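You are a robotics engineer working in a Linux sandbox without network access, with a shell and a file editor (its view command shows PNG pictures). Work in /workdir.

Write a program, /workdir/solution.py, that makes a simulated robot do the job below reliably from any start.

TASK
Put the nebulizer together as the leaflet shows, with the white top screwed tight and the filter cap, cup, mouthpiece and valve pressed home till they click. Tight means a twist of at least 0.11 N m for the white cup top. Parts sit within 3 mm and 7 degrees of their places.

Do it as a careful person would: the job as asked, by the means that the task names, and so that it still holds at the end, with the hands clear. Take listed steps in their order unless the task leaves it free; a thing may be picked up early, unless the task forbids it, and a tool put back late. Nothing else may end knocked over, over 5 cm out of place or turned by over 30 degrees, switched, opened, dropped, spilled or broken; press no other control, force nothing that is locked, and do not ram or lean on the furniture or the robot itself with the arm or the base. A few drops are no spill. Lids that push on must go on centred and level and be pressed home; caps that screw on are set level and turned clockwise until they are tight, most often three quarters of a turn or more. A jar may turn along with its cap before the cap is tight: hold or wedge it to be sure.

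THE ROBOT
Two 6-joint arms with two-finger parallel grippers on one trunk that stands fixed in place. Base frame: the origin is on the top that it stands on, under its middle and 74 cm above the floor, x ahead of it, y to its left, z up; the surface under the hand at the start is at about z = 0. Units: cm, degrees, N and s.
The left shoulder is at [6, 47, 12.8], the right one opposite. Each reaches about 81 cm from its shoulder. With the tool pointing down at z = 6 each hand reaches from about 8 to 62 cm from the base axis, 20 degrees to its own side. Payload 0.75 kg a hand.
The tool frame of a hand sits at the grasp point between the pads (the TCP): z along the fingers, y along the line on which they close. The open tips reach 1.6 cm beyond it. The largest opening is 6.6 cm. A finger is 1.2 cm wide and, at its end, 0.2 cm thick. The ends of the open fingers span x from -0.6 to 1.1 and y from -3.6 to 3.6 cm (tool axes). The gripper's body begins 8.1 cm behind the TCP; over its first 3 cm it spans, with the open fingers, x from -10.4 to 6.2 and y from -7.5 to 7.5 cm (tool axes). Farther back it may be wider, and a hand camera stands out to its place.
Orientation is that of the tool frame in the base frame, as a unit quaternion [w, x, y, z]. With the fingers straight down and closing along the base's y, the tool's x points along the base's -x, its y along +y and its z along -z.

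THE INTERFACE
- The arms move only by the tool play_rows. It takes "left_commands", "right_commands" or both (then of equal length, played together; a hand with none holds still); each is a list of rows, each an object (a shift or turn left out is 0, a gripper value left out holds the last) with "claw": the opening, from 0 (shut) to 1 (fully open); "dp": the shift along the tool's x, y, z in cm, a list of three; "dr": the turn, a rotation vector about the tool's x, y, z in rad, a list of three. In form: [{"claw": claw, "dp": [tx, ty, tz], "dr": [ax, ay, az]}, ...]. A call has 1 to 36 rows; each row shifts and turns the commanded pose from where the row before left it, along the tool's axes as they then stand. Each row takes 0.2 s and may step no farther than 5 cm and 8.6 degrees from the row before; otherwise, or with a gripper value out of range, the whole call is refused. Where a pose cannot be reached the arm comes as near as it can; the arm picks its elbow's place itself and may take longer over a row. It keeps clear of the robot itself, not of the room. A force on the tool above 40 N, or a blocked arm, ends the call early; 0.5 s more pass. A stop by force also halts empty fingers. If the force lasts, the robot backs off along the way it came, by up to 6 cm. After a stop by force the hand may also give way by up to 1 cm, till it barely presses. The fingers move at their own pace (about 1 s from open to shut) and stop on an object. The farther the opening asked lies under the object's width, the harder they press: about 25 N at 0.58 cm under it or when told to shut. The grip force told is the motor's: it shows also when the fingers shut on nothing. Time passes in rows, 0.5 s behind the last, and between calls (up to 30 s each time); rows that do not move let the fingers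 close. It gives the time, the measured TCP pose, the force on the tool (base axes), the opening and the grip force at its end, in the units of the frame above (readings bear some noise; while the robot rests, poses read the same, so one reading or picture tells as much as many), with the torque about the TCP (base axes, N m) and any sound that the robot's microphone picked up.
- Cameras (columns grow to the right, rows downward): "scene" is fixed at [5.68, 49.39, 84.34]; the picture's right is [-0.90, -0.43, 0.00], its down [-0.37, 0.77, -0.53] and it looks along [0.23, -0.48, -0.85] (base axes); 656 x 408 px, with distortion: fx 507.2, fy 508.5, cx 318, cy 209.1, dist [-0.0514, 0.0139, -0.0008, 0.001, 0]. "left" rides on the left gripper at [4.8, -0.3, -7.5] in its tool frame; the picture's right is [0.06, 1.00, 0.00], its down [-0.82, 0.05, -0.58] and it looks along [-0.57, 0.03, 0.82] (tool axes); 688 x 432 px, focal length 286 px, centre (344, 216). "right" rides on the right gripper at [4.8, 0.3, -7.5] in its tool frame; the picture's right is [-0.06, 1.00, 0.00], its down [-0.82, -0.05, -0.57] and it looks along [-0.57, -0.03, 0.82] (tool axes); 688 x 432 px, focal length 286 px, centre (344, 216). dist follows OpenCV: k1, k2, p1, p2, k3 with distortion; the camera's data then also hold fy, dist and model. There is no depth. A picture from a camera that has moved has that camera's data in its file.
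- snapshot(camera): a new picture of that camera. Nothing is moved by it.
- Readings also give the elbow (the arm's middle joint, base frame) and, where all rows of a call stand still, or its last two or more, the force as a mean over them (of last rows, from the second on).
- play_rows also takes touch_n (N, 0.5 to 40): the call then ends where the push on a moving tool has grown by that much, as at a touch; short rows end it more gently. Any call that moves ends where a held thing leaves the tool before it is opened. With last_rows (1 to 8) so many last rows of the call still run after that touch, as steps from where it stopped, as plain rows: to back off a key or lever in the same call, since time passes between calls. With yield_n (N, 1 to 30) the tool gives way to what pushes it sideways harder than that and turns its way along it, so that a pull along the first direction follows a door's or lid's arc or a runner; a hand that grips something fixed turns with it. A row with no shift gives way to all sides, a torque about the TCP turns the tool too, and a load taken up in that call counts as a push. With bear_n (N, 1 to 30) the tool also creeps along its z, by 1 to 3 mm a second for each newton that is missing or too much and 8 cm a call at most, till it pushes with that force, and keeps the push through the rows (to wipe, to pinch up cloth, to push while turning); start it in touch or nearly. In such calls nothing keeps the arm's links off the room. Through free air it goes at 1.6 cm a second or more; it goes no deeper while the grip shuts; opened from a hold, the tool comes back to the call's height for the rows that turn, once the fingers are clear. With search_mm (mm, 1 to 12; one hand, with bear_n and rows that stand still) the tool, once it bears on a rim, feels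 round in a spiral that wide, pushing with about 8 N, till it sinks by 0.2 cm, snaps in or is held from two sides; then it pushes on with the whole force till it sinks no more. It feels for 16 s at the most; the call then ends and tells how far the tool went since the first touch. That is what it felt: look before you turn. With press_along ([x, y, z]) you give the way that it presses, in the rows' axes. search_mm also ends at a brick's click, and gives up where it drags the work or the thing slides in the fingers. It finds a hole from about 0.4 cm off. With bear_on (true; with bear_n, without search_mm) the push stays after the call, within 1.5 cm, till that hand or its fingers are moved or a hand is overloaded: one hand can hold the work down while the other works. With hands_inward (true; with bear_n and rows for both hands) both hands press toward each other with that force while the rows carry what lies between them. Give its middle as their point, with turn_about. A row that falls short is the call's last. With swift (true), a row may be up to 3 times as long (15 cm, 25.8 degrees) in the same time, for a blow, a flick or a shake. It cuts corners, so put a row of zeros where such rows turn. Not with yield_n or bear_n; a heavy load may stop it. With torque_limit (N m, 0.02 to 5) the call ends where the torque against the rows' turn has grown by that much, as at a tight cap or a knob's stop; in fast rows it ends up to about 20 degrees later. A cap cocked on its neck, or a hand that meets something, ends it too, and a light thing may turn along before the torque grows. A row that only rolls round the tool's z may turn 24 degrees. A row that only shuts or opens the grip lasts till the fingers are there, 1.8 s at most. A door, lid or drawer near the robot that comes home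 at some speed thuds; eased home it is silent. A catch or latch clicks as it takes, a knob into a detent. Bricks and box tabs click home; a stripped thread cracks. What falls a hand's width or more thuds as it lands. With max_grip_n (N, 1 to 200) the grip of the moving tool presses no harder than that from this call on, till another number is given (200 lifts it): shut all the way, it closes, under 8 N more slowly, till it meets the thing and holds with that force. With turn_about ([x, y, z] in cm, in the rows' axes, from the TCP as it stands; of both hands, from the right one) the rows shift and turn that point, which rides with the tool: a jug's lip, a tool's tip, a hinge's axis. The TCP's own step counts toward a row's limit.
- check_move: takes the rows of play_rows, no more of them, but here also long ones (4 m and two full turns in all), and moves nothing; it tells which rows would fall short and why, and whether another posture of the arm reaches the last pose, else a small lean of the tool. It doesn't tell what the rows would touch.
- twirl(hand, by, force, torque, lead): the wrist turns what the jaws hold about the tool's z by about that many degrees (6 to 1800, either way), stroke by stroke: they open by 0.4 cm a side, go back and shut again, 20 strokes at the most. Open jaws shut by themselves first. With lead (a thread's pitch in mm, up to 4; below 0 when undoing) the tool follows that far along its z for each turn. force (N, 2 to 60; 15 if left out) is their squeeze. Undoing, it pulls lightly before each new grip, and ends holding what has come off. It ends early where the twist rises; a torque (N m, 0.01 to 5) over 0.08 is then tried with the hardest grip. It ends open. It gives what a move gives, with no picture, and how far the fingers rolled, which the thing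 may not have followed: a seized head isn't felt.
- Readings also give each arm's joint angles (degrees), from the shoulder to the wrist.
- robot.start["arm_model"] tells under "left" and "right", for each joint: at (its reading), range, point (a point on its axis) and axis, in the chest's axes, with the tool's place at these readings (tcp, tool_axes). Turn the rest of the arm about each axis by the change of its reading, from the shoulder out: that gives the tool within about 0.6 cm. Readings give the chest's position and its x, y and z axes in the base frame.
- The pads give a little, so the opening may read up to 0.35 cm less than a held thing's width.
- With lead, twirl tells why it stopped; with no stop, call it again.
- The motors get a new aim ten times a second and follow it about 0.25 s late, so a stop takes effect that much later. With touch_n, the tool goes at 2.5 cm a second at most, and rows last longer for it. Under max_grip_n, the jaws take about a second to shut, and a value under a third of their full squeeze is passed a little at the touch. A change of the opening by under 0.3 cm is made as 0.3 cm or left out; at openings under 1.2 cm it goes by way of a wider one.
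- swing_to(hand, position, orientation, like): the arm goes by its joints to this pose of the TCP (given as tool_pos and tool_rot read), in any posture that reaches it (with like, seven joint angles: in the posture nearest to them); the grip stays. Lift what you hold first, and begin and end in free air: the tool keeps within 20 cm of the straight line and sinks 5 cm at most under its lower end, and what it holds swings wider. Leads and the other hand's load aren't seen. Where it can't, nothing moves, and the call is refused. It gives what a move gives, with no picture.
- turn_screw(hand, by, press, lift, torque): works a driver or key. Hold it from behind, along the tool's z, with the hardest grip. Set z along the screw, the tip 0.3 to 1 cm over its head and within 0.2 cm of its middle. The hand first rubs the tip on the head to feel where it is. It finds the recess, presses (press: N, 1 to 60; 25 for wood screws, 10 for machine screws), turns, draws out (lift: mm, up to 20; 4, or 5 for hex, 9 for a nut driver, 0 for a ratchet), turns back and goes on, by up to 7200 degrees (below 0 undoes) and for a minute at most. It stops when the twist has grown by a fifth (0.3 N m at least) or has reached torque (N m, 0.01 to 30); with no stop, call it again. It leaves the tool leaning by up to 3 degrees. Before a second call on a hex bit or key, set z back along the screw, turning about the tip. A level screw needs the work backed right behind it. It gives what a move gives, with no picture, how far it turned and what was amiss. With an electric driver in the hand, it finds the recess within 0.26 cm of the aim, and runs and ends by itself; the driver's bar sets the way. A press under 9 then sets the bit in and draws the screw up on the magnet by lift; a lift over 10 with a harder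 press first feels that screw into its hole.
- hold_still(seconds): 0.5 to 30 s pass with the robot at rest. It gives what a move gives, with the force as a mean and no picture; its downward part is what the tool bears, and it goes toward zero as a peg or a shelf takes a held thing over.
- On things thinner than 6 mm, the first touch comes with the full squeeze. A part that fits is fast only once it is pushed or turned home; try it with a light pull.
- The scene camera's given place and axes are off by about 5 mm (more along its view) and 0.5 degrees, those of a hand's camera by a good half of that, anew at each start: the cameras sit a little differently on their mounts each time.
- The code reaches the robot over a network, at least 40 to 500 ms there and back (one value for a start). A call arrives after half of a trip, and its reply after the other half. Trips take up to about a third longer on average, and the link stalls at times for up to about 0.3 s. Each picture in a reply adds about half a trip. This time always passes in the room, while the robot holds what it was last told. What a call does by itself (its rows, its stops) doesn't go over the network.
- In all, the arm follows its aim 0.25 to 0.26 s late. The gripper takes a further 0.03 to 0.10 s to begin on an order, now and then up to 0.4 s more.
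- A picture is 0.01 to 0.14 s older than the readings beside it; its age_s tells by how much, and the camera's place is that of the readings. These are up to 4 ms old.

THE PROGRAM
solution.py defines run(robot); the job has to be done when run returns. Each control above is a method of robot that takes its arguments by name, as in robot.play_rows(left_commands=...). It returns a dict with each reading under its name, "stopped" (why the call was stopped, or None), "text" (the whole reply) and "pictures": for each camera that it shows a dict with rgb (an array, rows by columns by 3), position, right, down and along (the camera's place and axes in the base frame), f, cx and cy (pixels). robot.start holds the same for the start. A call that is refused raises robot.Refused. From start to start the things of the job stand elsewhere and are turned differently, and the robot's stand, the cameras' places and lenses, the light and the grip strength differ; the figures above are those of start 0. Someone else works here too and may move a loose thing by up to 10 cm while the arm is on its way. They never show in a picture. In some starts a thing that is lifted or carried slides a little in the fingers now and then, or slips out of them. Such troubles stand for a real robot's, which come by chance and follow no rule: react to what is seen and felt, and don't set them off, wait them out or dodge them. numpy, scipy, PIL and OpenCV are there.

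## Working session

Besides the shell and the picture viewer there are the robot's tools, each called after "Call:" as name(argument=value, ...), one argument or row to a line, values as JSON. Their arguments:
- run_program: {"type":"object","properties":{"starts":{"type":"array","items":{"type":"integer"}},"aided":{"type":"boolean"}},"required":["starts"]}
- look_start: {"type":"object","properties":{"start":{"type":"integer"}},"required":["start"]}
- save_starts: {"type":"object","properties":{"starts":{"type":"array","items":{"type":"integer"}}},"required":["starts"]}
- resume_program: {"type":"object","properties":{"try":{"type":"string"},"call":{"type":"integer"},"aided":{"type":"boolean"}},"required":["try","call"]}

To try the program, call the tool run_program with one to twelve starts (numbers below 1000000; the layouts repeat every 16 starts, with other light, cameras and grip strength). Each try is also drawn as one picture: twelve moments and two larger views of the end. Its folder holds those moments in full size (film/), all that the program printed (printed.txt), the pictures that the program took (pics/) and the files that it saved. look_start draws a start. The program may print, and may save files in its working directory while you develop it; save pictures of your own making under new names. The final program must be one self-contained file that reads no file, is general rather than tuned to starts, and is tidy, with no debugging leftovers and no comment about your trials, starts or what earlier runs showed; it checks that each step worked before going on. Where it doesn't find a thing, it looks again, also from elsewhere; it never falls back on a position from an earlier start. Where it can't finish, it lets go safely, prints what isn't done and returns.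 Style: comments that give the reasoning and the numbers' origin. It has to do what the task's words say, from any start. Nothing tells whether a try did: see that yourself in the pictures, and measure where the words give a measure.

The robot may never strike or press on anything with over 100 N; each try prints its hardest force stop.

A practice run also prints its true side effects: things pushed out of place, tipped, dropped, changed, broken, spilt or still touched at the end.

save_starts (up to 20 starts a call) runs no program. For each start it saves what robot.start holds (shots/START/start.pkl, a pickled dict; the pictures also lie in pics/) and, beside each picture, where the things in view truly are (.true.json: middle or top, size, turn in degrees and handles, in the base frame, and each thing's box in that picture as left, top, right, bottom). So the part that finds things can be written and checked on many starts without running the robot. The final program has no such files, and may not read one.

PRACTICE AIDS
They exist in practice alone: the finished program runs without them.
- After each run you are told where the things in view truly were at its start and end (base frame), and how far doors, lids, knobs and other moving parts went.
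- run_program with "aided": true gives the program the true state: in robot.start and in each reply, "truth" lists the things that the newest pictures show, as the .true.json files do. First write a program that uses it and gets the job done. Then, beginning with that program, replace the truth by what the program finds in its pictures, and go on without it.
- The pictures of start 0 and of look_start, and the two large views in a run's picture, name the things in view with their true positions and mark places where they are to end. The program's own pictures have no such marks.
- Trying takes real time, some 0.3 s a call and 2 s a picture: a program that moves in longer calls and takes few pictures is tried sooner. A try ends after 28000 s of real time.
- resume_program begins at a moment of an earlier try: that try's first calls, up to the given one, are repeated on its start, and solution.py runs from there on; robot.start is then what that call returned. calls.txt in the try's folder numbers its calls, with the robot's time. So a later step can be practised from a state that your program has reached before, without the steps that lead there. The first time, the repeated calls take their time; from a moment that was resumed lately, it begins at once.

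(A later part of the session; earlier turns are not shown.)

```bash
cd /workdir && cat src/00*.py; cat src/40_vision.py
```

```text
# --------------------------------------------------------------------------
# Seeing: models are laid on the edges in a picture.
# --------------------------------------------------------------------------

class Body:
    """A shape at a pose."""

    def __init__(self, shape, pose):
        self.shape, self.pose = shape, pose


def sample(image, pixels):
    """Bilinear values of an image at an array (n, m, 2) of columns and rows."""
    return cv2.remap(image, pixels.astype(np.float32), None, cv2.INTER_LINEAR,
                     borderMode=cv2.BORDER_CONSTANT)


class View:
    """A hand camera's picture, and the pose that the camera is thought to have."""

    FAINT = 2.5   # grey levels per pixel; the grain stays below this after smoothing
    GLARE = 0.35  # px by which blur and overexposure may move an edge

    def __init__(self, picture, pose):
        self.rgb = picture["rgb"]
        self.focal, self.centre = picture["f"], np.array([picture["cx"], picture["cy"]]) - 0.5
        self.pose = pose
        self.held = []     # what the hand holds in front of the camera
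        self.shares = {}   # for each thing in sight, the share of its edges that is confirmed
        red, green, blue = cv2.split(cv2.GaussianBlur(self.rgb.astype(np.float32), (0, 0), 0.8))
        # The last channel is a ratio, so that shadows on the table make no edge in it.
        self.channels = np.dstack([(red + green + blue) / 3, blue - red, green - (red + blue) / 2,
                                   100 * np.log((blue + 8) / (red + 8))])
        self.free = np.zeros(self.rgb.shape[:2], np.float32)
        self.free[3:-3, 3:-3] = 1

    def project(self, points):
        local = carry(inverse(self.pose), points)
        depth = np.maximum(local[..., 2:], 0.1)
        return self.centre + self.focal * local[..., :2] / depth

    def edges_of(self, body, others=()):
        """The body's edge points that should be in sight: places, pixels, outward
        directions in the picture, pixels moved outward per cm, and looks."""
        eye = self.pose[:3, 3]
        own_eye = carry(inverse(body.pose), eye)
        points, tangents, normals, seen, looks = body.shape.outline(own_eye)
        seen = seen & ~body.shape.hides(own_eye, points, -0.02)
        points = carry(body.pose, points)
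        for other in others:
            if other is not body:
                back = inverse(other.pose)
                seen &= ~other.shape.hides(carry(back, eye), carry(back, points), 0.12)
        pixels = self.project(points)
        depth = (points - eye) @ self.pose[:3, 2]
        seen &= (depth > 1) & (sample(self.free, pixels[None])[0] > 0.99)
        self.index = np.flatnonzero(seen)  #DEV
        points, pixels, depth, looks = points[seen], pixels[seen], depth[seen], looks[seen]
        # An edge moves in the picture only as it leaves its plane through the eye.
        plane = np.cross(points - eye, tangents[seen] @ body.pose[:3, :3].T)
        plane *= np.sign(np.sum(plane * (normals[seen] @ body.pose[:3, :3].T), 1))[:, None]
        outward = plane @ self.pose[:3, :2]
        length = np.linalg.norm(outward, axis=1, keepdims=True) + 1e-9
        return points, pixels, outward / length, plane / length * self.focal / depth[:, None], looks

    def match(self, pixels, outward, looks, reach):
        """How far outward (px) the picture has such an edge, and a weight (0: none)."""
        if not len(pixels):
            return np.zeros(0), np.zeros(0)
        offsets = np.arange(-reach - 1, reach + 1.01, 0.5)
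        line = pixels[:, None] + outward[:, None] * offsets[:, None]
        rows = np.arange(len(pixels))
        values = sample(self.channels, line)[rows, :, looks[:, 0]]
        fall = values[:, :-2] - values[:, 2:]
        fall = np.where(looks[:, 1:] == 0, np.abs(fall), fall * looks[:, 1:])
        before, middle, after = fall[:, :-2], fall[:, 1:-1], fall[:, 2:]
        peak = (middle >= before) & (middle > after) & (middle > self.FAINT)
        peak &= sample(self.free, line)[:, 2:-2] > 0.99
        offsets = offsets[2:-2]
        merit = peak * np.sqrt(np.abs(middle)) * np.exp(-0.7 * (offsets / reach) ** 2)
        best = merit.argmax(1)
        before, middle, after = before[rows, best], middle[rows, best], after[rows, best]
        fine = 0.25 * (after - before) / np.maximum(2 * middle - before - after, 1e-6)
        weight = peak[rows, best] * np.clip(middle / (3 * self.FAINT), 0, 1)
        return np.where(weight > 0, offsets[best] + fine, 0), weight

    def agreement(self, body, others=(), within=1.2):
        """The share of the body's edge points in sight that the picture confirms,
        and their number."""
        _, pixels, outward, _, looks = self.edges_of(body, others)
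        distance, weight = self.match(pixels, outward, looks, 2)
        found = int(np.sum((weight > 0) & (np.abs(distance) < within)))
        return found / max(len(pixels), 1), found

    def hide_fingers(self, tool, width):
        """Takes the fingers, with a margin, out of what counts as seen."""
        covered = np.zeros(self.free.shape, np.uint8)
        for side in (1, -1):
            corners = (FINGER_OUTLINE + (0, width / 2, 0)) * (1, side, 1)
            pixels = self.project(carry(tool, corners))
            cv2.fillPoly(covered, [np.round(pixels).astype(np.int32)], 1)
        self.free[cv2.dilate(covered, np.ones((7, 7), np.uint8)) > 0] = 0

    def fit(self, body, doubt, others=()):
        """Moves the body till its edges lie on the picture's.

        `doubt` is the covariance of its present pose, as a step. Each round looks for
        edges within a shrinking reach and takes a robust least-squares step. A seventh
        unknown takes up the glare by which bright areas spread into dark ones.
        Returns the information (inverse covariance) that the edges gave."""
        root = np.diag(np.full(7, self.GLARE))
        root[:6, :6] = np.linalg.cholesky(doubt + 1e-10 * np.eye(6))
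        first, moved = body.pose, np.zeros(7)
        reach, last_rounds = None, 2
        while last_rounds:
            points, pixels, outward, gain, looks = self.edges_of(body, others)
            if len(points) < 8:
                return np.zeros((6, 6))
            lever = points - body.pose[:3, 3]
            slopes = np.c_[gain, np.radians(np.cross(lever, gain)), looks[:, 1]]
            rows = slopes @ root
            reach = (min(2.5 * np.median(np.linalg.norm(rows, axis=1)) + 2, 14)
                     if reach is None else max(0.68 * reach, 2))
            last_rounds -= reach == 2
            distances, weights = self.match(pixels, outward, looks, reach)
            distances = distances - rows[:, 6] * moved[6]
            step = np.zeros(7)
            for scale in np.geomspace(reach, max(reach / 5, 0.45), 6):
                # Neighbours along an edge err alike, so each counts for little.
                trust = 0.4 * weights / (1 + ((distances - rows @ step) / scale) ** 2)
                step = np.linalg.solve((rows.T * trust) @ rows + np.eye(7),
                                       (rows.T * trust) @ distances - moved)
            moved += step
            body.pose = nudged(first, root[:6] @ moved)
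        full = (slopes.T * trust) @ slopes
        return full[:6, :6] - np.outer(full[6, :6], full[6, :6]) / (full[6, 6] + self.GLARE ** -2)

    def spin(self, body, others=()):
        """Turns a part about its axis till its one unround edge fits best."""
        detail = body.shape.with_edges(body.shape.edges[-1:])
        angles = np.arange(0, 360, 3)
        shares = np.array([self.agreement(Body(detail, body.pose @ turn("z", angle)), others)[0]
                           for angle in angles])
        shares = (np.roll(shares, 1) + 2 * shares + np.roll(shares, -1)) / 4
        body.pose = body.pose @ turn("z", angles[shares.argmax()])

    def glint(self, body):
        """How well the body's edges lie on thin bright lines, from -1 to 1."""
        _, pixels, across, _, _ = self.edges_of(body)
        if not len(pixels):
            return 0.0
        light = sample(self.channels, pixels[:, None] + across[:, None] * [[-1.7], [0], [1.7]])
        return np.mean(np.tanh(light[..., 0] @ (-0.5, 1, -0.5) / 8))

    def likely_poses(self, shape, stances, low, high, grid, blur, others=(), count=5):
        """The poses at which the shape's edges meet the picture's best, out of
        `stances` shifted over a grid (cm) that covers the level rectangle low..high."""
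        soft = cv2.GaussianBlur(self.channels, (0, 0), blur)
        cells = 14   # a tile of so many grid cells is seen from nearly one direction
        ticks = (np.arange(cells) - (cells - 1) / 2) * grid
        offsets = np.array([(x, y, 0) for x in ticks for y in ticks])
        tile = cells * grid
        scored = []
        for x in np.arange(low[0] + tile / 2, high[0] + tile / 2, tile):
            for y in np.arange(low[1] + tile / 2, high[1] + tile / 2, tile):
                for stance in stances:
                    body = Body(shape, shift(x, y, 0) @ stance)
                    points, _, outward, _, looks = self.edges_of(body, others)
                    if len(points) < 25:
                        continue
                    some = np.linspace(0, len(points) - 1, min(len(points), 130)).astype(int)
                    pixels = self.project(points[some, None] + offsets)
                    across = outward[some, None] * blur
                    fall = sample(soft, pixels - across) - sample(soft, pixels + across)
                    fall, sign = fall[np.arange(len(some)), :, looks[some, 0]], looks[some, 1:]
                    fall = np.where(sign == 0, np.abs(fall) - self.FAINT, fall * sign)
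                    score = np.mean(np.tanh(fall / 12) * sample(self.free, pixels), axis=0)
                    scored.append((score.max() * len(points) ** 0.5,
                                   shift(*offsets[score.argmax()]) @ body.pose))
        return [pose for _, pose in sorted(scored, key=lambda entry: -entry[0])[:count]]

cat: 'src/00*.py': No such file or directory
```

```bash
cd /workdir && cat src/50_arm.py src/60_world.py
```

```text
# --------------------------------------------------------------------------
# The arms.
# --------------------------------------------------------------------------

class Trouble(Exception):
    """A step did not go as it should."""


class Load(Body):
    """A part in the fingers, in the tool's frame. It was taken from `source`,
    and is to go on its seat turned by `yaw`."""

    def __init__(self, name, shape, pose, source, yaw):
        super().__init__(shape, pose)
        self.name, self.source, self.yaw = name, source, yaw
        self.settled = pose   # where it lay after it last slid
        self.refusals = 0


class Arm:
    """One arm. Poses given to it and taken from it are true ones: `errors`, which
    the World keeps up to date from the pictures, tell how they differ from readings."""

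    # Standard deviations of the errors, from the robot's description: six joint
    # offsets, the sag of six joints under the hand's weight, the shoulder's place,
    # the camera's step on its mount, and a step of the tool that these leave over.
    ERRORS = np.r_[0.7, 0.8, 0.8, 2.5, 2.5, 2.5, 0.01, 0.6, 0.8, 0.5, 0.8, 0.01, 0.6, 0.3, 0.15,
                   0.3, 0.3, 0.3, 0.3, 0.3, 0.3, 0.025, 0.025, 0.025, 0.08, 0.08, 0.1]
    MOUNT, REST = slice(15, 21), slice(21, 27)
    # Degrees by which friction keeps each joint behind its command.
    FRICTION = np.array([0.1, 0.8, 0.35, 0.15, 0.25, 0.2])
    STIFFNESS = np.array([43, 265, 227, 10, 45, 10])   # N m per rad

    def __init__(self, robot, side):
        self.robot, self.side = robot, side
        model = robot.start["arm_model"][side]
        joints = [0, 1, 3, 4, 5, 6]   # the third of the seven listed is rigid
        points = np.array(model["point"])[joints] + robot.start["chest position"]
        tool = shift(*np.add(model["tcp"], robot.start["chest position"]))
        tool[:3, :3] = Rotation.from_matrix(np.transpose(model["tool_axes"])).as_matrix()
        self.limits = np.array(model["range"])[joints] + (4, -4)
        self.mirror = np.sign(model["axis"][0][2])
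        self.shoulder = points[1]
        links = np.diff([points[1], points[2], points[4], tool[:3, 3]], axis=0)
        self.upper, self.fore, self.hand = np.linalg.norm(links, axis=1)
        self.crank = np.degrees(np.arccos(links[0, 2] / self.upper)) * np.sign(
            links[0, :2] @ links[1, :2]) - model["at"][1]
        self.mount = inverse(tool) @ camera_pose(robot.start["pictures"][side])
        self.errors = np.zeros(len(self.ERRORS))
        self.clicked = False
        self.load = None
        self.lag = np.zeros(6)
        self.read(robot.start)
        self.aim = self.joints.copy()

    def chain(self, joints):
        """The tool's pose by the readings, and each joint's axis and a point on it."""
        swung = shift(*self.shoulder) @ turn("z", self.mirror * joints[0])
        elbow = swung @ turn("y", joints[1] + self.crank) @ shift(0, 0, self.upper)
        wrist = (elbow @ turn("y", joints[2] - self.crank - 90) @ shift(self.fore, 0, 0)
                 @ turn("x", self.mirror * joints[3]))
        tool = (wrist @ turn("y", joints[4] + 90) @ turn("z", self.mirror * joints[5])
                @ shift(0, 0, self.hand))
        axes = np.array([self.mirror * UP, swung[:3, 1], swung[:3, 1], self.mirror * wrist[:3, 0],
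                         wrist[:3, 1], self.mirror * tool[:3, 2]])
        return tool, axes, np.array([swung, swung, elbow, wrist, wrist, wrist])[:, :3, 3]

    def unchain(self, tool):
        """The joints that read as this tool pose; the elbow is straight if it is too far."""
        wrist = tool[:3, 3] - self.hand * tool[:3, 2] - self.shoulder
        span = min(np.linalg.norm(wrist), self.upper + self.fore - 1e-6)
        lean = np.degrees(np.arctan2(np.hypot(wrist[0], wrist[1]), wrist[2]))
        at_shoulder, at_wrist = (
            np.degrees(np.arccos(np.clip((near ** 2 + span ** 2 - far ** 2) / (2 * near * span), -1, 1)))
            for near, far in ((self.upper, self.fore), (self.fore, self.upper)))
        second = lean - at_shoulder - self.crank
        forearm = turn("z", heading(wrist)) @ turn("y", lean + at_wrist - 90)
        local = forearm[:3, :3].T @ tool[:3, :3]
        return np.array([
            self.mirror * heading(wrist), second, lean + at_wrist - second,
            self.mirror * heading((-local[2, 2], local[1, 2])),
            np.degrees(np.arccos(np.clip(local[0, 2], -1, 1))),
            self.mirror * heading((-local[0, 0], local[0, 1]))])

    def true_tool(self, joints, errors):
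        tool, axes, points = self.chain(joints)
        # The hand's weight acts some 12 cm behind the TCP; 50 cm is a usual lever.
        load = -np.cross(axes, carry(tool, (0, 0, -12)) - points)[:, 2] / 50
        tool = self.chain(joints + errors[:6] + errors[6:12] * load)[0]
        return nudged(shift(*errors[12:15]) @ tool, errors[self.REST])

    def true_camera(self, errors):
        return self.true_tool(self.joints, errors) @ nudged(self.mount, errors[self.MOUNT])

    @property
    def tool(self):
        return self.true_tool(self.joints, self.errors)

    def joints_for(self, tool):
        """The joint readings at which the tool truly has this pose."""
        read = tool
        for _ in range(3):
            read = nudged(read, step_between(self.true_tool(self.unchain(read), self.errors), tool))
        return self.unchain(read)

    def can_hold(self, joints, bend=14):
        """Whether the joints are in range, with the elbow and the wrist bent enough
        to move the tool in any direction."""
        return bool(np.all((joints > self.limits[:, 0]) & (joints < self.limits[:, 1]))
                    and min(joints[2] - self.crank, joints[4]) > bend)

    def read(self, reply):
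        w, x, y, z = reply[self.side + "_tool_rot"]
        tool = shift(*reply[self.side + "_tool_pos"])
        tool[:3, :3] = Rotation.from_quat([x, y, z, w]).as_matrix()
        self.joints = self.unchain(tool)
        self.width = reply[self.side + "_width"]
        self.reply = reply

    def play(self, rows, **options):
        reply = self.robot.play_rows(**{self.side + "_commands": rows}, **options)
        self.read(reply)
        self.clicked |= "snap" in reply["text"]
        return reply

    def send(self, aims, rest=1, **options):
        """Moves the command through these joint angles, a row for each."""
        rows = []
        for aim in aims:
            step = step_between(np.eye(4), inverse(self.chain(self.aim)[0]) @ self.chain(aim)[0])
            rows.append({"dp": step[:3].tolist(), "dr": np.radians(step[3:]).tolist()})
            self.aim = aim
        rows += [{}] * rest
        for first in range(0, len(rows), 36):
            reply = self.play(rows[first:first + 36], **options)
            if reply["stopped"]:   # the robot then takes the measured pose as its command
                self.aim, self.lag = self.joints, np.zeros(6)
                break
        return reply["stopped"]

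    def follow(self, path, free=True, **options):
        """Takes the joints along a path. The command leads each joint by its friction.
        In free air, where the joints came to rest tells where the command stands,
        which the robot does not report."""
        if free:
            self.aim = self.aim + 0.6 * (self.joints + self.lag - self.aim)
        aims, before = [], self.joints
        for joints in path:
            self.lag = np.clip(self.lag + 6 * (joints - before), -self.FRICTION, self.FRICTION)
            aims.append(joints + self.lag)
            before = joints
        return self.send(aims, **options)

    def line(self, first, last, pace):
        """Joints along the straight line between two poses, `pace` cm apart at most."""
        step = step_between(first, last)
        count = int(max(np.linalg.norm(step[:3]) / pace, np.linalg.norm(step[3:]) / 5)) + 1
        path = [self.joints_for(nudged(first, step * k / count)) for k in range(1, count + 1)]
        if not self.can_hold(path[-1], bend=3):
            raise Trouble(f"the {self.side} arm cannot reach far enough")
        return path

    def move(self, pose, pace=1.0, free=True):
        if self.follow(self.line(self.tool, pose, pace), free):
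            raise Trouble(f"the {self.side} hand met something")

    def rise(self, height):
        self.move(self.raised(self.tool, self.tool[2, 3] + height), pace=0.8, free=False)

    def raised(self, pose, height):
        """The pose at that height or above, drawn in as far as the arm's length asks."""
        pose = shift(0, 0, max(height - pose[2, 3], 0)) @ pose
        inward = shift(*unit((self.shoulder - pose[:3, 3]) * (1, 1, 0)))
        for _ in range(20):
            if self.joints_for(pose)[2] - self.crank > 10:
                break
            pose = inward @ pose
        return pose

    def travel(self, pose, height):
        """Rises, swings over joint by joint, which keeps each in its range, and sinks."""
        first, last = self.raised(self.tool, height), self.raised(pose, height)
        start, end = self.joints_for(first), self.joints_for(last)
        stations = [self.tool, first]
        for joints in np.linspace(start, end, int(np.abs(end - start).max() / 15) + 2)[1:]:
            stations.append(self.raised(self.true_tool(joints, self.errors), height))
        stations.append(pose)
        path = [joints for here, there in zip(stations, stations[1:])
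                for joints in self.line(here, there, 2.2)]
        if self.follow(path):
            raise Trouble(f"the {self.side} arm met something on its way")

    def bear_down(self, most):
        """Presses down harder and harder, till a click is heard or the force is `most` N,
        and eases off again.

        A command that merely lay lower would bend the soft wrist aside. So each joint
        is wound up by its share of a downward force, and of a level force that undoes
        most of the fingertips' drift. The winding also tells the force more steadily
        than the motors do."""
        start = carry(self.tool, PINCH)
        for _ in range(most // 3 + 8):
            tool, axes, points = self.chain(self.joints + self.errors[:6])
            levers = np.cross(axes, carry(tool, PINCH) - points)
            winding = levers / 100 / self.STIFFNESS[:, None]   # rad per N
            give = levers.T @ winding                          # cm per N
            force = -np.linalg.solve(give, np.radians(self.aim - self.joints - self.lag) @ levers)[2]
            drift = (carry(self.tool, PINCH) - start)[:2]
            log('   push', carry(self.tool, PINCH) - start, round(force, 1), self.reply.get(self.side + '_mean force'), self.width)  #DEV
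            if self.clicked or force > most or self.reply[self.side + "_force"][2] > 35:
                break
            down = 3.5 * max(1 - drift @ drift / 0.25 ** 2, 0)
            more = np.degrees(winding @ np.r_[np.linalg.solve(give[:2, :2], -0.8 * drift), -down])
            if self.send([self.aim + more / 2, self.aim + more], rest=2):
                break
        self.relax()

    def relax(self):
        """Brings the command back to where the joints are."""
        self.lag = np.zeros(6)
        self.send(np.linspace(self.aim, self.joints, 4)[1:])

    def jaws(self, width, **options):
        self.play([{"claw": float(np.clip(width / WIDEST, 0, 1))}, {}], **options)


PINCH = np.array([0.25, 0.0, 1.5])   # where the fingertips hold a thing, in the tool's frame
WIDEST = 6.6


def camera_pose(picture):
    pose = shift(*picture["position"])
    axes = np.transpose([picture["right"], picture["down"], picture["along"]])
    pose[:3, :3] = Rotation.from_matrix(axes).as_matrix()
    return pose


# --------------------------------------------------------------------------
# What is known: one Kalman filter over the arms' errors and the things' poses.
# --------------------------------------------------------------------------

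def spread(*deviations):
    return np.diag(np.square(deviations))


class World:
    def __init__(self, robot, arms, shapes):
        self.robot, self.arms, self.shapes = robot, arms, shapes
        self.things = {}
        self.slots, size = {}, 0
        for key, length in [(arm, len(Arm.ERRORS)) for arm in arms] + [(name, 6) for name in shapes]:
            self.slots[key] = np.arange(size, size + length)
            size += length
        self.doubt = np.zeros((size, size))
        for arm in arms:
            self.renew(self.slots[arm], Arm.ERRORS)

    def renew(self, slots, deviations):
        """Makes these unknowns independent of all that was seen so far."""
        self.doubt[slots, :] = 0
        self.doubt[:, slots] = 0
        self.doubt[slots, slots] = np.square(deviations)

    def put(self, name, pose, deviations):
        self.things[name] = Body(self.shapes[name], pose)
        self.renew(self.slots[name], deviations)

    def put_on(self, name, base, pose, deviations):
        """Puts a thing on another, whose doubt it then shares."""
        self.put(name, pose, deviations)
        link = np.eye(len(self.doubt))
        link[np.ix_(self.slots[name], self.slots[base])] = self.lever(base, name)
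        self.doubt = link @ self.doubt @ link.T

    def loosen(self, names, deviations):
        """Allows for these things having been moved as one."""
        link = np.zeros((len(self.doubt), 6))
        for name in names:
            link[self.slots[name]] = self.lever(names[0], name)
        self.doubt += link @ spread(*deviations) @ link.T

    def lever(self, first, second):
        return lever_of((self.things[second].pose - self.things[first].pose)[:3, 3])

    def clearance(self, points, skip=()):
        return min((thing.shape.distance(carry(inverse(thing.pose), points))
                    for name, thing in self.things.items() if name not in skip), default=99.0)

    def view(self, arm):
        picture = self.robot.snapshot(camera=arm.side)["pictures"][arm.side]
        arm.joints = arm.unchain(camera_pose(picture) @ inverse(arm.mount))
        arm.errors[Arm.REST] = 0
        self.renew(self.slots[arm][Arm.REST], Arm.ERRORS[Arm.REST])
        view = View(picture, arm.true_camera(arm.errors))
        view.hide_fingers(arm.tool, arm.width)
        if arm.load:
            view.held.append(Body(arm.load.shape, arm.tool @ arm.load.pose))
        return view

    def update(self, slopes, doubt, step, information):
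        """Takes in a fit that moved a pose by `step` under the prior `doubt`;
        `slopes` tells how that pose depends on the unknowns."""
        cross = self.doubt @ slopes.T
        change = cross @ np.linalg.solve(doubt, step)
        self.doubt -= cross @ np.linalg.solve(np.eye(6) + information @ doubt, information) @ cross.T
        self.doubt = (self.doubt + self.doubt.T) / 2
        for arm in self.arms:
            arm.errors += change[self.slots[arm]]
        for name, thing in self.things.items():
            thing.pose = nudged(thing.pose, change[self.slots[name]])

    def find_mount(self, arm, picture):
        """Finds how the camera sits on the hand from the fingers in its picture."""
        view = View(picture, nudged(arm.mount, arm.errors[Arm.MOUNT]))
        # The fingers are nearly black; capping the brightness blanks other edges.
        light = view.channels[..., 0]
        np.minimum(light, 0.6 * np.percentile(light, 75), out=light)
        slopes = np.zeros((6, len(self.doubt)))
        slopes[:, self.slots[arm][Arm.MOUNT]] = -lever_of(-view.pose[:3, 3])
        doubt = slopes @ self.doubt @ slopes.T + spread(0.02, 0.02, 0.04, 0.15, 0.15, 0.15)
        shape, fits = fingers_shape(arm.width), []
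        for start in view.likely_poses(shape, [shift(0, 0, z) for z in (-0.6, -0.3, 0, 0.3, 0.6)],
                                       (-1.05, -1.05), (1, 1), 0.15, 4, count=3):
            fingers = Body(shape, start)
            information = view.fit(fingers, doubt)
            fits.append((view.agreement(fingers)[0], fingers.pose, information))
        share, pose, information = max(fits, key=lambda fit: fit[0])
        if share > 0.75:
            self.update(slopes, doubt, step_between(np.eye(4), pose), information)
        return share

    def prior(self, arm, view, name):
        """How the thing's apparent pose in the view depends on the unknowns, and its
        covariance. The models' own faults add to that, more so from far away."""
        camera = np.transpose([step_between(view.pose, arm.true_camera(arm.errors + 0.01 * one))
                               for one in np.eye(len(arm.errors))]) / 0.01
        away = self.things[name].pose[:3, 3] - view.pose[:3, 3]
        slopes = np.zeros((6, len(self.doubt)))
        slopes[:, self.slots[name]] = np.eye(6)
        slopes[:, self.slots[arm]] = -lever_of(away) @ camera
        faults = spread(0.015, 0.015, 0.03, 0.15, 0.15, 0.1) * max(away @ away / 15 ** 2, 1) ** 1.5
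        return slopes, slopes @ self.doubt @ slopes.T + faults

    def observe(self, arm, view, name, enough):
        """Fits the thing where it is expected. Returns the share of its edges that the
        picture confirms, or None if too little of it is in sight; a good fit is taken in."""
        thing = self.things[name]
        others = [*(body for body in self.things.values() if body is not thing), *view.held]
        if len(view.edges_of(thing, others)[0]) < 30:
            return None
        slopes, doubt = self.prior(arm, view, name)
        seen = Body(thing.shape, thing.pose)
        information = view.fit(seen, doubt, others)
        share = view.agreement(seen, others)[0]
        step = step_between(thing.pose, seen.pose)
        self.chi = step @ np.linalg.solve(doubt, step)  #DEV
        if step @ np.linalg.solve(doubt, step) > 40:   # far beyond chance for six unknowns
            return 0.0
        if share >= enough:
            self.update(slopes, doubt, step, information)
            view.pose = arm.true_camera(arm.errors)
        return share

    def check(self, arm, view, name, enough):
        """Like observe, but allows for a nudge if that makes for a clearly good fit."""
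        share = self.observe(arm, view, name, enough)
        if share is not None and share < enough:
            doubt = self.doubt.copy()
            self.loosen([name], (0.4, 0.4, 0.05, 0.3, 0.3, 3))
            again = self.observe(arm, view, name, enough + 0.2) or 0
            log('   nudged?', name, round(share, 2), round(again, 2))  #DEV
            if again >= enough + 0.2:
                return again
            self.doubt = doubt
        return share

    def search(self, arm, view, name, stances, low, high, grid, blur, enough):
        """Looks for the thing all over the level rectangle low..high and takes it in."""
        former = self.things.pop(name, None)
        others = [*self.things.values(), *view.held]
        shape, fits = self.shapes[name], []
        plain = shape.with_edges(shape.edges[:-1]) if shape.spouted else shape
        loose = (max(grid, 0.3), max(grid, 0.3), 0.25 if grid < 0.5 else 0.03, 0.05, 0.05, 6)
        for start in view.likely_poses(plain, stances, low, high, grid, blur, others, 8):
            self.put(name, start, loose)
            doubt = self.prior(arm, view, name)[1]
            seen = Body(plain, start)
            view.fit(seen, doubt, others)
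            if shape.spouted:
                seen.shape = shape
                view.spin(seen, others)
                start = start @ turn("z", heading((inverse(start) @ seen.pose)[:, 0]))
                view.fit(seen, doubt, others)
            share, found = view.agreement(seen, others)
            # A thing that is partly hidden could be mistaken for much else.
            possible = shape.outline(carry(inverse(seen.pose), view.pose[:3, 3]))[3].sum()
            fits.append((min(share, 1.6 * found / possible), start))
        self.things.pop(name, None)
        share, start = max(fits, key=lambda fit: fit[0], default=(0, None))
        log('   search', name, round(share, 2), None if start is None else start[:3, 3])  #DEV
        if share >= enough:
            self.put(name, start, loose)
            self.observe(arm, view, name, enough)
        elif former:
            self.put(name, former.pose, loose)
        return share >= enough


def lever_of(away):
    """Turns a step about one point into the same motion about a point `away` from it."""
    matrix = np.eye(6)
    matrix[:3, 3:] = np.radians(np.cross(np.eye(3), away)).T
    return matrix
```

```bash
cd /workdir && cat src/70_plan.py src/80_job.py
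```

```text
# --------------------------------------------------------------------------
# Choosing how to hold the hand.
# --------------------------------------------------------------------------

# Points on the gripper's body and the wrist, from the robot's description.
PALM = np.r_[lattice(np.linspace(-10.4, 6.2, 8), np.linspace(-7.5, 7.5, 7), (-8.1, -11.5)),
             lattice((-4, 0, 4), (-4, 0, 4), (-15, -19, -23))]
# Points on one finger, with its pad at y = 0.
FINGER = np.concatenate([np.linspace(FINGER_OUTLINE[first], last, 6) for first, last in (
    (1, (-3.5, 2.0, -8.1)), (2, (1.75, 0.5, -3.2)), (3, (2.5, 4.0, -8.1)))])


def hand_at(point, yaw, pitch):
    """The tool's pose with the fingertips at the point, the camera looking along `yaw`,
    and the fingers leaning that way from straight down by `pitch`."""
    return shift(*point) @ turn("z", yaw) @ turn("y", 180 - pitch) @ shift(*-PINCH)


def upright(pose):
    return shift(*pose[:3, 3]) @ turn("z", heading(pose[:, 0]))


def awkwardness(world, arm, tool, width, rise=0.0, skip=()):
    """A cost for holding the tool there and lifting it by `rise`; infinite if the arm
    can't, or if the hand would touch anything but `skip`."""
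    high = shift(0, 0, rise) @ tool
    if np.linalg.norm(carry(high, (0, 0, -arm.hand)) - arm.shoulder) > arm.upper + arm.fore + 2:
        return np.inf
    palm = carry(tool, PALM)
    # The robot's trunk stands on the origin, and the trays' pegs are 2 cm high.
    room = min(world.clearance(palm, skip), np.hypot(*palm[:, :2].T).min() - 7, palm[:, 2].min() - 2)
    fingers = np.concatenate([(FINGER + (0, width / 2, 0)) * (1, side, 1) for side in (1, -1)])
    gap = world.clearance(carry(tool, fingers), skip)
    if room < 0.8 or gap < 0.2:
        return np.inf
    postures = np.array([arm.joints_for(tool), arm.joints_for(high)])
    if not all(arm.can_hold(joints) for joints in postures) or np.ptp(postures, axis=0).max() > 60:
        return np.inf
    elbow, wrist = postures[:, 2].min() - arm.crank, postures[:, 4].min()
    return (2 / room ** 2 + 0.3 / (gap + 0.3) ** 2 + (20 / elbow) ** 2 + (15 / wrist) ** 2
            + np.sum((postures[0, [3, 4, 5]] / (100, 150, 150)) ** 4))


def best_grasp(world, name, source, places):
    """The cheapest way to take the part from `source` to one of `places`:
    cost, arm, the tool's pose in the part's frame, and the place, turned as need be."""
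    part, options = PARTS[name], [(np.inf, None, None, None)]
    width = min(part.width + 1.6, WIDEST)
    yaws = np.arange(0, 360, 10)
    if name == "mouthpiece":   # the spout has to pass between the fingers
        yaws = yaws[np.abs(wrapped(yaws - 90, 180)) <= 20]
    turns = yaws[None, :] - yaws[:, None]
    barred = np.where(turns % (part.period or 10), np.inf, 0)
    for pitch in (0, 10, -10, 20, -20, 28, 36, 44):
        leaning = (pitch / 22) ** 2
        if leaning > min(option[0] for option in options):
            break
        grasps = [hand_at((0, 0, part.pinch), yaw, pitch) for yaw in yaws]
        for arm in world.arms:
            taking = np.array([awkwardness(world, arm, source @ grasp, width, 3, [name])
                               for grasp in grasps])
            if taking.min() == np.inf:
                continue
            for place in places:
                giving = np.array([awkwardness(world, arm, place @ grasp, width, part.entry + 1, [name])
                                   for grasp in grasps])
                costs = leaning + taking[:, None] + giving + barred
                take, give = np.unravel_index(costs.argmin(), costs.shape)
                options.append((costs.min(), arm, grasps[take], place @ turn("z", turns[take, give])))
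    return min(options, key=lambda option: option[0])


def cheapest(options, purpose):
    cost, *choice = min(options, key=lambda option: option[0])
    if cost == np.inf:
        raise Trouble(f"no hand can get near enough {purpose}")
    return choice


def best_reach(world, point, width, swings, name):
    """The arm, yaw and pitch with which to work on a point from as steep as can be,
    leaving the hand room to swing about it by the given angles."""
    options = []
    for arm in world.arms:
        for yaw in heading(point - arm.shoulder) + np.arange(-90, 91, 15):
            for pitch in (0, 5, 10, 15, 20, 26):
                cost = max(awkwardness(world, arm, hand_at(point, yaw + swing, pitch), width, 2, [name])
                           for swing in swings)
                options.append((cost + (pitch / 10) ** 2, arm, yaw, pitch))
    return cheapest(options, f"to fasten the {name}")


def best_viewpoint(world, point, distance, slant, aside):
    """The arm and the tool's pose for a look at the point, at least `slant` off the
    vertical, and about `aside` off the line from the shoulder."""
    options = []
    for arm in world.arms:
        outward = heading(point - arm.shoulder)
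        for yaw in np.arange(-90, 91, 10):
            for pitch in (-10, 0, 12, 25, 38):
                # 17 degrees off the tool's axis lies the middle of what the fingers leave free.
                ray = turn("z", outward + yaw) @ turn("y", -max(slant, pitch + 17))
                pose = (hand_at(point + distance * ray[:3, 2], outward + yaw, pitch)
                        @ shift(*PINCH - arm.mount[:3, 3]))
                cost = awkwardness(world, arm, pose, WIDEST) + (pitch / 25) ** 2
                options.append((cost + ((yaw - aside) / 20) ** 2, arm, pose))
    return cheapest(options, "to look")


# --------------------------------------------------------------------------
# The job.
# --------------------------------------------------------------------------

class Job:
    def __init__(self, robot):
        self.arms = [Arm(robot, "left"), Arm(robot, "right")]
        self.world = World(robot, self.arms,
                           {**FURNITURE, **{name: part.shape for name, part in PARTS.items()}})
        self.things = self.world.things
        self.parked = set()
        self.missed = set()   # things that a picture did not show where they should be
        self.sought = set()   # things that were looked for since the last part went home
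        for arm in self.arms:
            self.world.find_mount(arm, robot.start["pictures"][arm.side])

    def seat(self, name, above=0.0):
        return self.things["compressor"].pose @ shift(*PARTS[name].seat) @ shift(0, 0, above)

    # ---- Getting about ----

    def safe_height(self, arm):
        """For the TCP: 1.6 cm of fingertips, the load, and 3 cm to spare."""
        tops = [thing.pose[2, 3] + tube[1]
                for thing in self.things.values() for tube in thing.shape.tubes]
        return max([10, *tops]) + 4.6 + (PARTS[arm.load.name].pinch if arm.load else 0)

    def park(self, arm):
        if arm not in self.parked:
            arm.travel(hand_at((26, arm.shoulder[1], 22), 0, 0), self.safe_height(arm))
            self.parked.add(arm)

    def go(self, arm, pose):
        for other in self.arms:
            if other is not arm:
                self.park(other)
        self.parked.discard(arm)
        arm.travel(arm.raised(pose, 0), self.safe_height(arm))

    # ---- Looking ----

    def enough(self, name):
        return PARTS[name].enough if name in PARTS else 0.58

    def look(self, arm):
        """Takes a picture and checks all that should be in it."""
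        view = self.world.view(arm)
        for name in [name for name in self.world.shapes if name in self.things and name != "leaflet"]:
            share = self.world.check(arm, view, name, self.enough(name) - 0.05)
            if share is not None:
                view.shares[name] = share
                (self.missed.add if share < 0.35 else self.missed.discard)(name)
        log('   look', arm.side, ' '.join(f'{k[:5]}={v:.2f}' for k, v in view.shares.items())); keep(self, arm, view)  #DEV
        return view

    def sees(self, view, name):
        return view.shares.get(name, 0) >= self.enough(name) - 0.05

    def look_at(self, point, distance, slant=0, aside=0):
        arm, pose = best_viewpoint(self.world, point, distance, slant, aside)
        self.go(arm, pose)
        if arm.width < WIDEST - 0.5 and not arm.load:
            arm.jaws(WIDEST)
        return arm, self.look(arm)

    def search(self, arm, view, name, middle, half):
        low, high = np.subtract(middle[:2], half), np.add(middle[:2], half)
        if name in PARTS:
            stances, grid, blur = [shift(0, 0, 0.3)], 0.15, 1.5
        else:
            yaws = {"compressor": range(0, 360, 10),
                    "leaflet": range(-120, -59, 6)}.get(name, range(0, 90, 10))
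            stances, grid, blur = [turn("z", yaw) for yaw in yaws], 0.8, 4
        return self.world.search(arm, view, name, stances, low, high, grid, blur, self.enough(name))

    def find(self, name, around):
        """Looks for a thing round a point, from one place after another, till
        two pictures from different sides agree on where it is."""
        log('-- find', name)  #DEV
        self.sought.add(name)
        if name in self.things:
            self.world.loosen([name], (0.3, 0.3, 0, 0, 0, 2))
        distance, half = (22, 10) if name in PARTS else (30, 16)
        for x, y, aside in ((0, 0, 0), (0, 0, -45), (-8, 0, 20), (8, 0, 0), (0, 9, 0), (0, -9, 0)):
            point = np.add(around, (x, y, 0))
            arm, view = self.look_at(point, distance, aside=aside)
            if self.sees(view, name):
                return
            if self.search(arm, view, name, point, half):
                point[:2] = self.things[name].pose[:2, 3]
                if self.sees(self.look_at(point, distance - 2, aside=aside + 25)[1], name):
                    return
        raise Trouble(f"the {name} was not found")

    def survey(self):
        """Finds the trays, one before each arm, what is on them, and the compressor between."""
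        for side, names in (("right", list(PARTS)[3:]), ("left", list(PARTS)[:3])):
            tray = side + " tray"
            self.find(tray, (30.0, 24 if side == "left" else -24, 0))
            middle = self.things[tray].pose[:3, 3]
            for aside in (0, -40, 40):
                if not set(names) <= set(self.things):
                    arm, view = self.look_at(middle, 24, aside=aside)
                    for name in names:
                        if not self.sees(view, name):
                            self.search(arm, view, name, middle, 8)
            if "compressor" not in self.things:
                self.find("compressor", (31.0, 0, 5))
        for name in PARTS:
            if name not in self.things:
                self.find(name, self.things["compressor"].pose[:3, 3])

    def study_cup(self):
        """Finds how the cup's square foot is turned, which shows only from low down."""
        cup, yaws = self.things["cup"], np.arange(0, 90, 0.5)
        foot, scores = foot_shape(), []
        for aside in (-25, 25, 0):
            view = self.look_at(cup.pose[:3, 3], 18, 42, aside)[1]
            if "cup" in self.missed:
                raise Trouble("the cup is not where it was")
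            scores.append([view.glint(Body(foot, shift(*cup.pose[:3, 3]) @ turn("z", yaw)))
                           for yaw in yaws])
            log('   foot', yaws[np.argmax(scores[-1])], round(max(scores[-1]), 2))  #DEV
        scores = np.mean(scores, axis=0)
        peak = np.maximum(scores - scores.max() / 2, 0) @ np.exp(4j * np.radians(yaws))
        cup.pose = shift(*cup.pose[:3, 3]) @ turn("z", np.angle(peak, deg=True) / 4)
        self.world.renew(self.world.slots["cup"][5:], [0.1])
        report(self, 'cup')  #DEV

    def track(self, arm):
        """Looks round, and finds how the held part sits in the fingers."""
        view, load = self.look(arm), arm.load
        local = copy.copy(view)
        local.pose = inverse(arm.tool) @ view.pose
        others = [Body(body.shape, inverse(arm.tool) @ body.pose) for body in self.things.values()]

        def fitted(slide, swing):
            seen = Body(load.shape, shift(*PINCH - slide * arm.tool[2, :3]) @ turn("y", swing)
                        @ shift(*-PINCH) @ load.settled)
            lever = lever_of(seen.pose[:3, 3] - PINCH)
            local.fit(seen, lever @ spread(0.06, 0.03, 0.08, 0.7, 1.5, 0.7) @ lever.T, others)
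            return local.agreement(seen, others, 1.0)[0], seen.pose
        share, pose = fitted(0, 0)
        # It may have slid down between the pads, or even have swung about them. The bolder
        # the guess, the better it must fit.
        for swings, gain in (([0], 0.1), ([-12, -8, -4, 4, 8, 12], 0.15)):
            if share < 0.92 - gain:
                other = max((fitted(slide, swing) for slide in np.arange(-0.6, 1.7, 0.2)
                             for swing in swings), key=lambda fit: fit[0])
                log('   wide track', len(swings), round(share, 2), round(other[0], 2), step_between(load.pose, other[1]))  #DEV
                if other[0] > max(share + gain, 0.7):
                    share, pose = other
                    load.settled = pose
            if load.name == "filter":   # too little of it shows to tell a swing
                break
        log('   track', round(share, 2), step_between(load.pose, pose), 'w', arm.width, arm.reply[arm.side + '_gripper_force'])  #DEV
        if share > 0.45:
            load.pose = pose
        keep(self, arm, view)  #DEV
        return view

    # ---- Handling ----

    def pick(self, arm, name, grasp, yaw):
        part = PARTS[name]

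        def above(height):
            return shift(0, 0, height) @ upright(self.things[name].pose) @ grasp
        head = part.height - part.pinch
        self.go(arm, above(max(head + 3, 7 - part.pinch)))
        arm.jaws(min(part.width + 2, WIDEST))
        for height in (head + 1.3, 0.6, 0, None):
            if not self.sees(self.look(arm), name):
                self.missed.add(name)
            if name in self.missed or (self.missed - self.sought) & set(PARTS):
                raise Trouble("something has been moved")
            if height is not None:
                arm.move(above(height), pace=0.8)
                log('   miss', step_between(above(height), arm.tool))  #DEV
        report(self, name)  #DEV
        arm.jaws(0, max_grip_n=part.grip)
        log('   shut', arm.width, arm.reply[arm.side + '_gripper_force'])  #DEV
        if not 0.55 * part.width < arm.width < part.width + 0.4:
            raise Trouble(f"the fingers did not get hold of the {name}")
        source = self.things.pop(name).pose
        pose = inverse(arm.tool) @ source
        pose[1, 3] -= carry(pose, (0, 0, part.pinch))[1]   # the fingers centre it
        shape = squeezed_filter_shape(arm.width, pose[1, :3]) if name == "filter" else part.shape
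        arm.load = Load(name, shape, pose, source, yaw)
        arm.move(shift(0, 0, 3) @ arm.tool, pace=0.6, free=False)
        for other in self.things:
            self.world.loosen([other], JOSTLED)
        self.track(arm)
        arm.load.settled = arm.load.pose

    def place(self, arm):
        """Sets the held part on its seat and lets go."""
        load, name, part = arm.load, arm.load.name, PARTS[arm.load.name]

        def above(height):
            return self.seat(name, part.proud + height) @ turn("z", load.yaw) @ inverse(load.pose)

        def too_high(height):
            return step_between(above(height), arm.tool)[2]
        # From either side the part does not hide its seat.
        self.go(arm, above(part.entry + 2.5) @ shift(0, 4.5, 0))
        views = [self.track(arm)]
        arm.move(arm.raised(above(part.entry + 2.5) @ shift(0, -4.5, 0), 0))
        views.append(self.track(arm))
        if not any(self.sees(view, "compressor") for view in views):
            self.missed.add("compressor")
            raise Trouble("the compressor is not where it was")
        for height in (1.8, 1.1, 0.65, 0.35):
            arm.move(above(part.entry + height), pace=0.8)
            self.track(arm)
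            log('   miss', step_between(above(part.entry + height), arm.tool))  #DEV
        final = not part.period or abs(wrapped(load.yaw, part.period)) < 1
        rest = 0 if final else 0.6   # a mouthpiece that is yet to be turned is set on loosely
        for height in np.linspace(part.entry, rest, int(part.entry / 0.7) + 2)[1:]:
            arm.move(above(height), pace=0.25, free=False)
            log('   in', round(height, 2), step_between(above(height), arm.tool), arm.reply[arm.side + '_force'])  #DEV
            if too_high(height) > 0.8:
                break
        if final:   # the two tight fits are begun while the fingers keep the part straight
            arm.bear_down(12 if name in ("mouthpiece", "valve") else 7)
        else:
            arm.relax()
        self.world.loosen(["compressor"], JOSTLED)
        self.track(arm)
        log('   rest', step_between(above(0), arm.tool))  #DEV
        if too_high(rest) > 0.5:
            if name == "cup":   # its square foot has 4 degrees of play: try ever farther to each side
                load.refusals += 1
                load.pose = load.pose @ turn("z", 4 * load.refusals * (-1) ** load.refusals)
            raise Trouble(f"the {name} does not go in")
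        self.world.put_on(name, "compressor", arm.tool @ load.pose, (0.1, 0.1, 0.15, 1, 1, 2))
        self.release(arm)

    def release(self, arm):
        name, part = arm.load.name, PARTS[arm.load.name]
        arm.load = None
        arm.jaws(min(part.width + 1.4, WIDEST))
        self.look(arm)
        arm.rise(part.height - part.pinch + 1.5)
        self.look(arm)
        report(self, name)  #DEV

    def press(self, name):
        """Presses a part home from above with the fingertips, till it clicks."""
        part, (width, depth) = PARTS[name], CLICKING[name]
        arm, yaw, pitch = best_reach(self.world, self.seat(name, part.height)[:3, 3], width, [0], name)
        log('press', name, arm.side, pitch)  #DEV
        # Leaning fingertips touch a flat top with their lower corners.
        touch = np.array([0.05 + 0.04 * min(pitch, 10) * (depth == 0), 0, 0.1 - depth])

        def above(height):
            rim = self.seat(name, part.proud + part.height + height)[:3, 3]
            return hand_at(rim, yaw, pitch) @ shift(*-touch)
        self.go(arm, above(depth + 2.8))
        self.look(arm)
        arm.jaws(width, max_grip_n=200)
        for height in (1.7, 1.0, 0.45):
            arm.move(above(depth + height), pace=0.6)
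            self.look(arm)
            log('   miss', step_between(above(depth + height), arm.tool))  #DEV
        arm.move(above(0), pace=0.3)
        log('   on', step_between(above(0), arm.tool))  #DEV
        arm.bear_down(35)
        arm.rise(depth + 1.5)
        self.world.loosen([name], (0.05, 0.05, 0.1 + part.proud, 1, 1, 2))
        self.world.loosen(["compressor", name], JOSTLED)
        arm.jaws(WIDEST)
        self.look(arm)
        report(self, name)  #DEV
        if not arm.clicked:
            raise Trouble(f"the {name} did not click")

    def screw(self):
        """Turns the top clockwise, stroke by stroke, till it is tight."""
        arm, yaw, pitch = best_reach(self.world, self.seat("top", 0.8)[:3, 3], WIDEST, [-54, 0, 54], "top")
        log('screw', arm.side, pitch)  #DEV

        def at(angle, height):
            return hand_at(self.seat("top", 0.8 + height)[:3, 3], yaw + angle, pitch)
        self.go(arm, at(54, 5.5))
        arm.jaws(WIDEST)
        for height in (3, 0.6):
            self.look(arm)
            arm.move(at(54, height), pace=0.8)
        twists, tight = [], False
        for _ in range(14):
            self.look(arm)
            arm.move(at(54, 0), pace=0.6)
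            level = step_between(at(54, 0), arm.tool)[2] - 0.08
            log('   miss', step_between(at(54, 0), arm.tool))  #DEV
            arm.jaws(0, max_grip_n=9)
            angle, gain = 54, 0
            while angle > -54 and not tight:
                angle -= 12 if gain < 0.06 else 2.5
                arm.move(at(angle, level + 0.3 * (angle - 54) / 360), free=False)
                twists.append(-arm.tool[:3, 2] @ arm.reply[arm.side + "_torque"])
                gain = twists[-1] - np.median(twists[:18])
                tight = np.mean(twists[-2:]) - np.median(twists[:18]) > 0.18
                log('   turn', angle, '%.3f %.3f' % (twists[-1], gain), step_between(at(angle, 0), arm.tool), arm.width, arm.reply[arm.side + '_gripper_force'])  #DEV
            arm.relax()
            arm.jaws(WIDEST)
            self.world.loosen(["top"], (0.05, 0.05, 0.15, 1, 1, 0))
            self.world.loosen(["compressor", "top"], JOSTLED)
            self.look(arm)
            report(self, 'top')  #DEV
            if tight:
                break
            arm.follow([arm.joints_for(at(back, 0.6)) for back in np.arange(angle, 55, 6)])
        arm.rise(4.5)
        self.look(arm)
        if not tight:
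            raise Trouble("the top did not get tight")

    def bring(self, name):
        """Takes the part to its seat. If no hand can turn it far enough on the way,
        it is first set there turned, and then taken again."""
        if name == "cup":
            self.study_cup()
        source, seat = upright(self.things[name].pose), self.seat(name, PARTS[name].proud)
        cost, arm, grasp, place = best_grasp(self.world, name, source, [seat])
        if arm is None:
            halfway = [seat @ turn("z", yaw) for yaw in range(45, 360, 45)]
            halfway = [pose for pose in halfway if best_grasp(self.world, name, pose, [seat])[0] < 3]
            cost, arm, grasp, place = best_grasp(self.world, name, source, halfway)
        if arm is None:
            raise Trouble(f"no hand can bring the {name} to its place")
        log('   plan', round(cost, 2), arm.side, round(180 - tilt_of(grasp)))  #DEV
        self.pick(arm, name, grasp, heading((inverse(seat) @ place)[:, 0]))

    def sits(self, name, play):
        """Whether the part is within the task's 3 mm and 7 degrees of its seat,
        or no more than `play` above that."""
        off, period = inverse(self.seat(name)) @ self.things[name].pose, PARTS[name].period
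        log('   off', name, off[:3, 3], round(tilt_of(off), 1), round(heading(off[:, 0]), 1))  #DEV
        off[2, 3] -= np.clip(off[2, 3], 0, play)
        return (name not in self.missed and np.linalg.norm(off[:3, 3]) < 0.3 and tilt_of(off) < 7
                and (not period or abs(wrapped(heading(off[:, 0]), period)) < 7))

    def holder(self):
        return next((arm for arm in self.arms if arm.load), None)

    def fit(self, name):
        """One attempt to bring a part home from wherever it is."""
        part = PARTS[name]
        for other in ["compressor"] if self.holder() else list(self.things):
            if other in self.missed:
                self.find(other, self.things[other].pose[:3, 3])
        if not self.holder() and not self.sits(name, 1.5 * part.proud):
            self.bring(name)
        if self.holder():
            self.place(self.holder())
        if not self.sits(name, 1.5 * part.proud):
            raise Trouble(f"the {name} does not sit right")
        if name == "top":
            self.screw()
        if name in CLICKING and not any(arm.clicked for arm in self.arms):
            self.press(name)
        if not self.sits(name, 0):
            raise Trouble(f"the {name} is not home")
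        compressor = self.things["compressor"]
        compressor.shape = compressor.shape.joined(self.things.pop(name).shape, part.seat)
        self.world.shapes["compressor"] = compressor.shape
        self.sought.clear()
        for arm in self.arms:
            arm.clicked = False

    def recover(self):
        """After a mishap: sees whether the hand still holds its part, and gets it clear."""
        for arm in set(self.arms) - self.parked:
            arm.relax()
            if arm.load and arm.width < 0.5 * PARTS[arm.load.name].width:
                log('   LOST', arm.load.name, arm.tool[:3, 3]); self.look(arm); arm.robot.snapshot(camera='scene')  #DEV
                below = shift(*(arm.tool @ arm.load.pose)[:2, 3], 0.3)
                self.world.put(arm.load.name, below, (0.3, 0.3, 0.3, 1, 1, 5))
                self.missed.add(arm.load.name)
                arm.load = None
            if not arm.load:
                arm.jaws(min(arm.width + 0.6, WIDEST))


JOSTLED = (0.15, 0.15, 0, 0, 0, 1)


def run(robot):
    job = Job(robot)
    job.survey()
    for name in job.things: report(job, name)  #DEV
    for name in PARTS:
        for attempt in range(7):
            log('== fit', name, attempt)  #DEV
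            try:
                job.fit(name)
                break
            except Trouble as trouble:
                print(name, 'TROUBLE', trouble); log('TROUBLE', trouble)  #DEV
                job.recover()
        else:
            break
    else:
        print('done')
    for arm in job.arms:
        job.park(arm)
```

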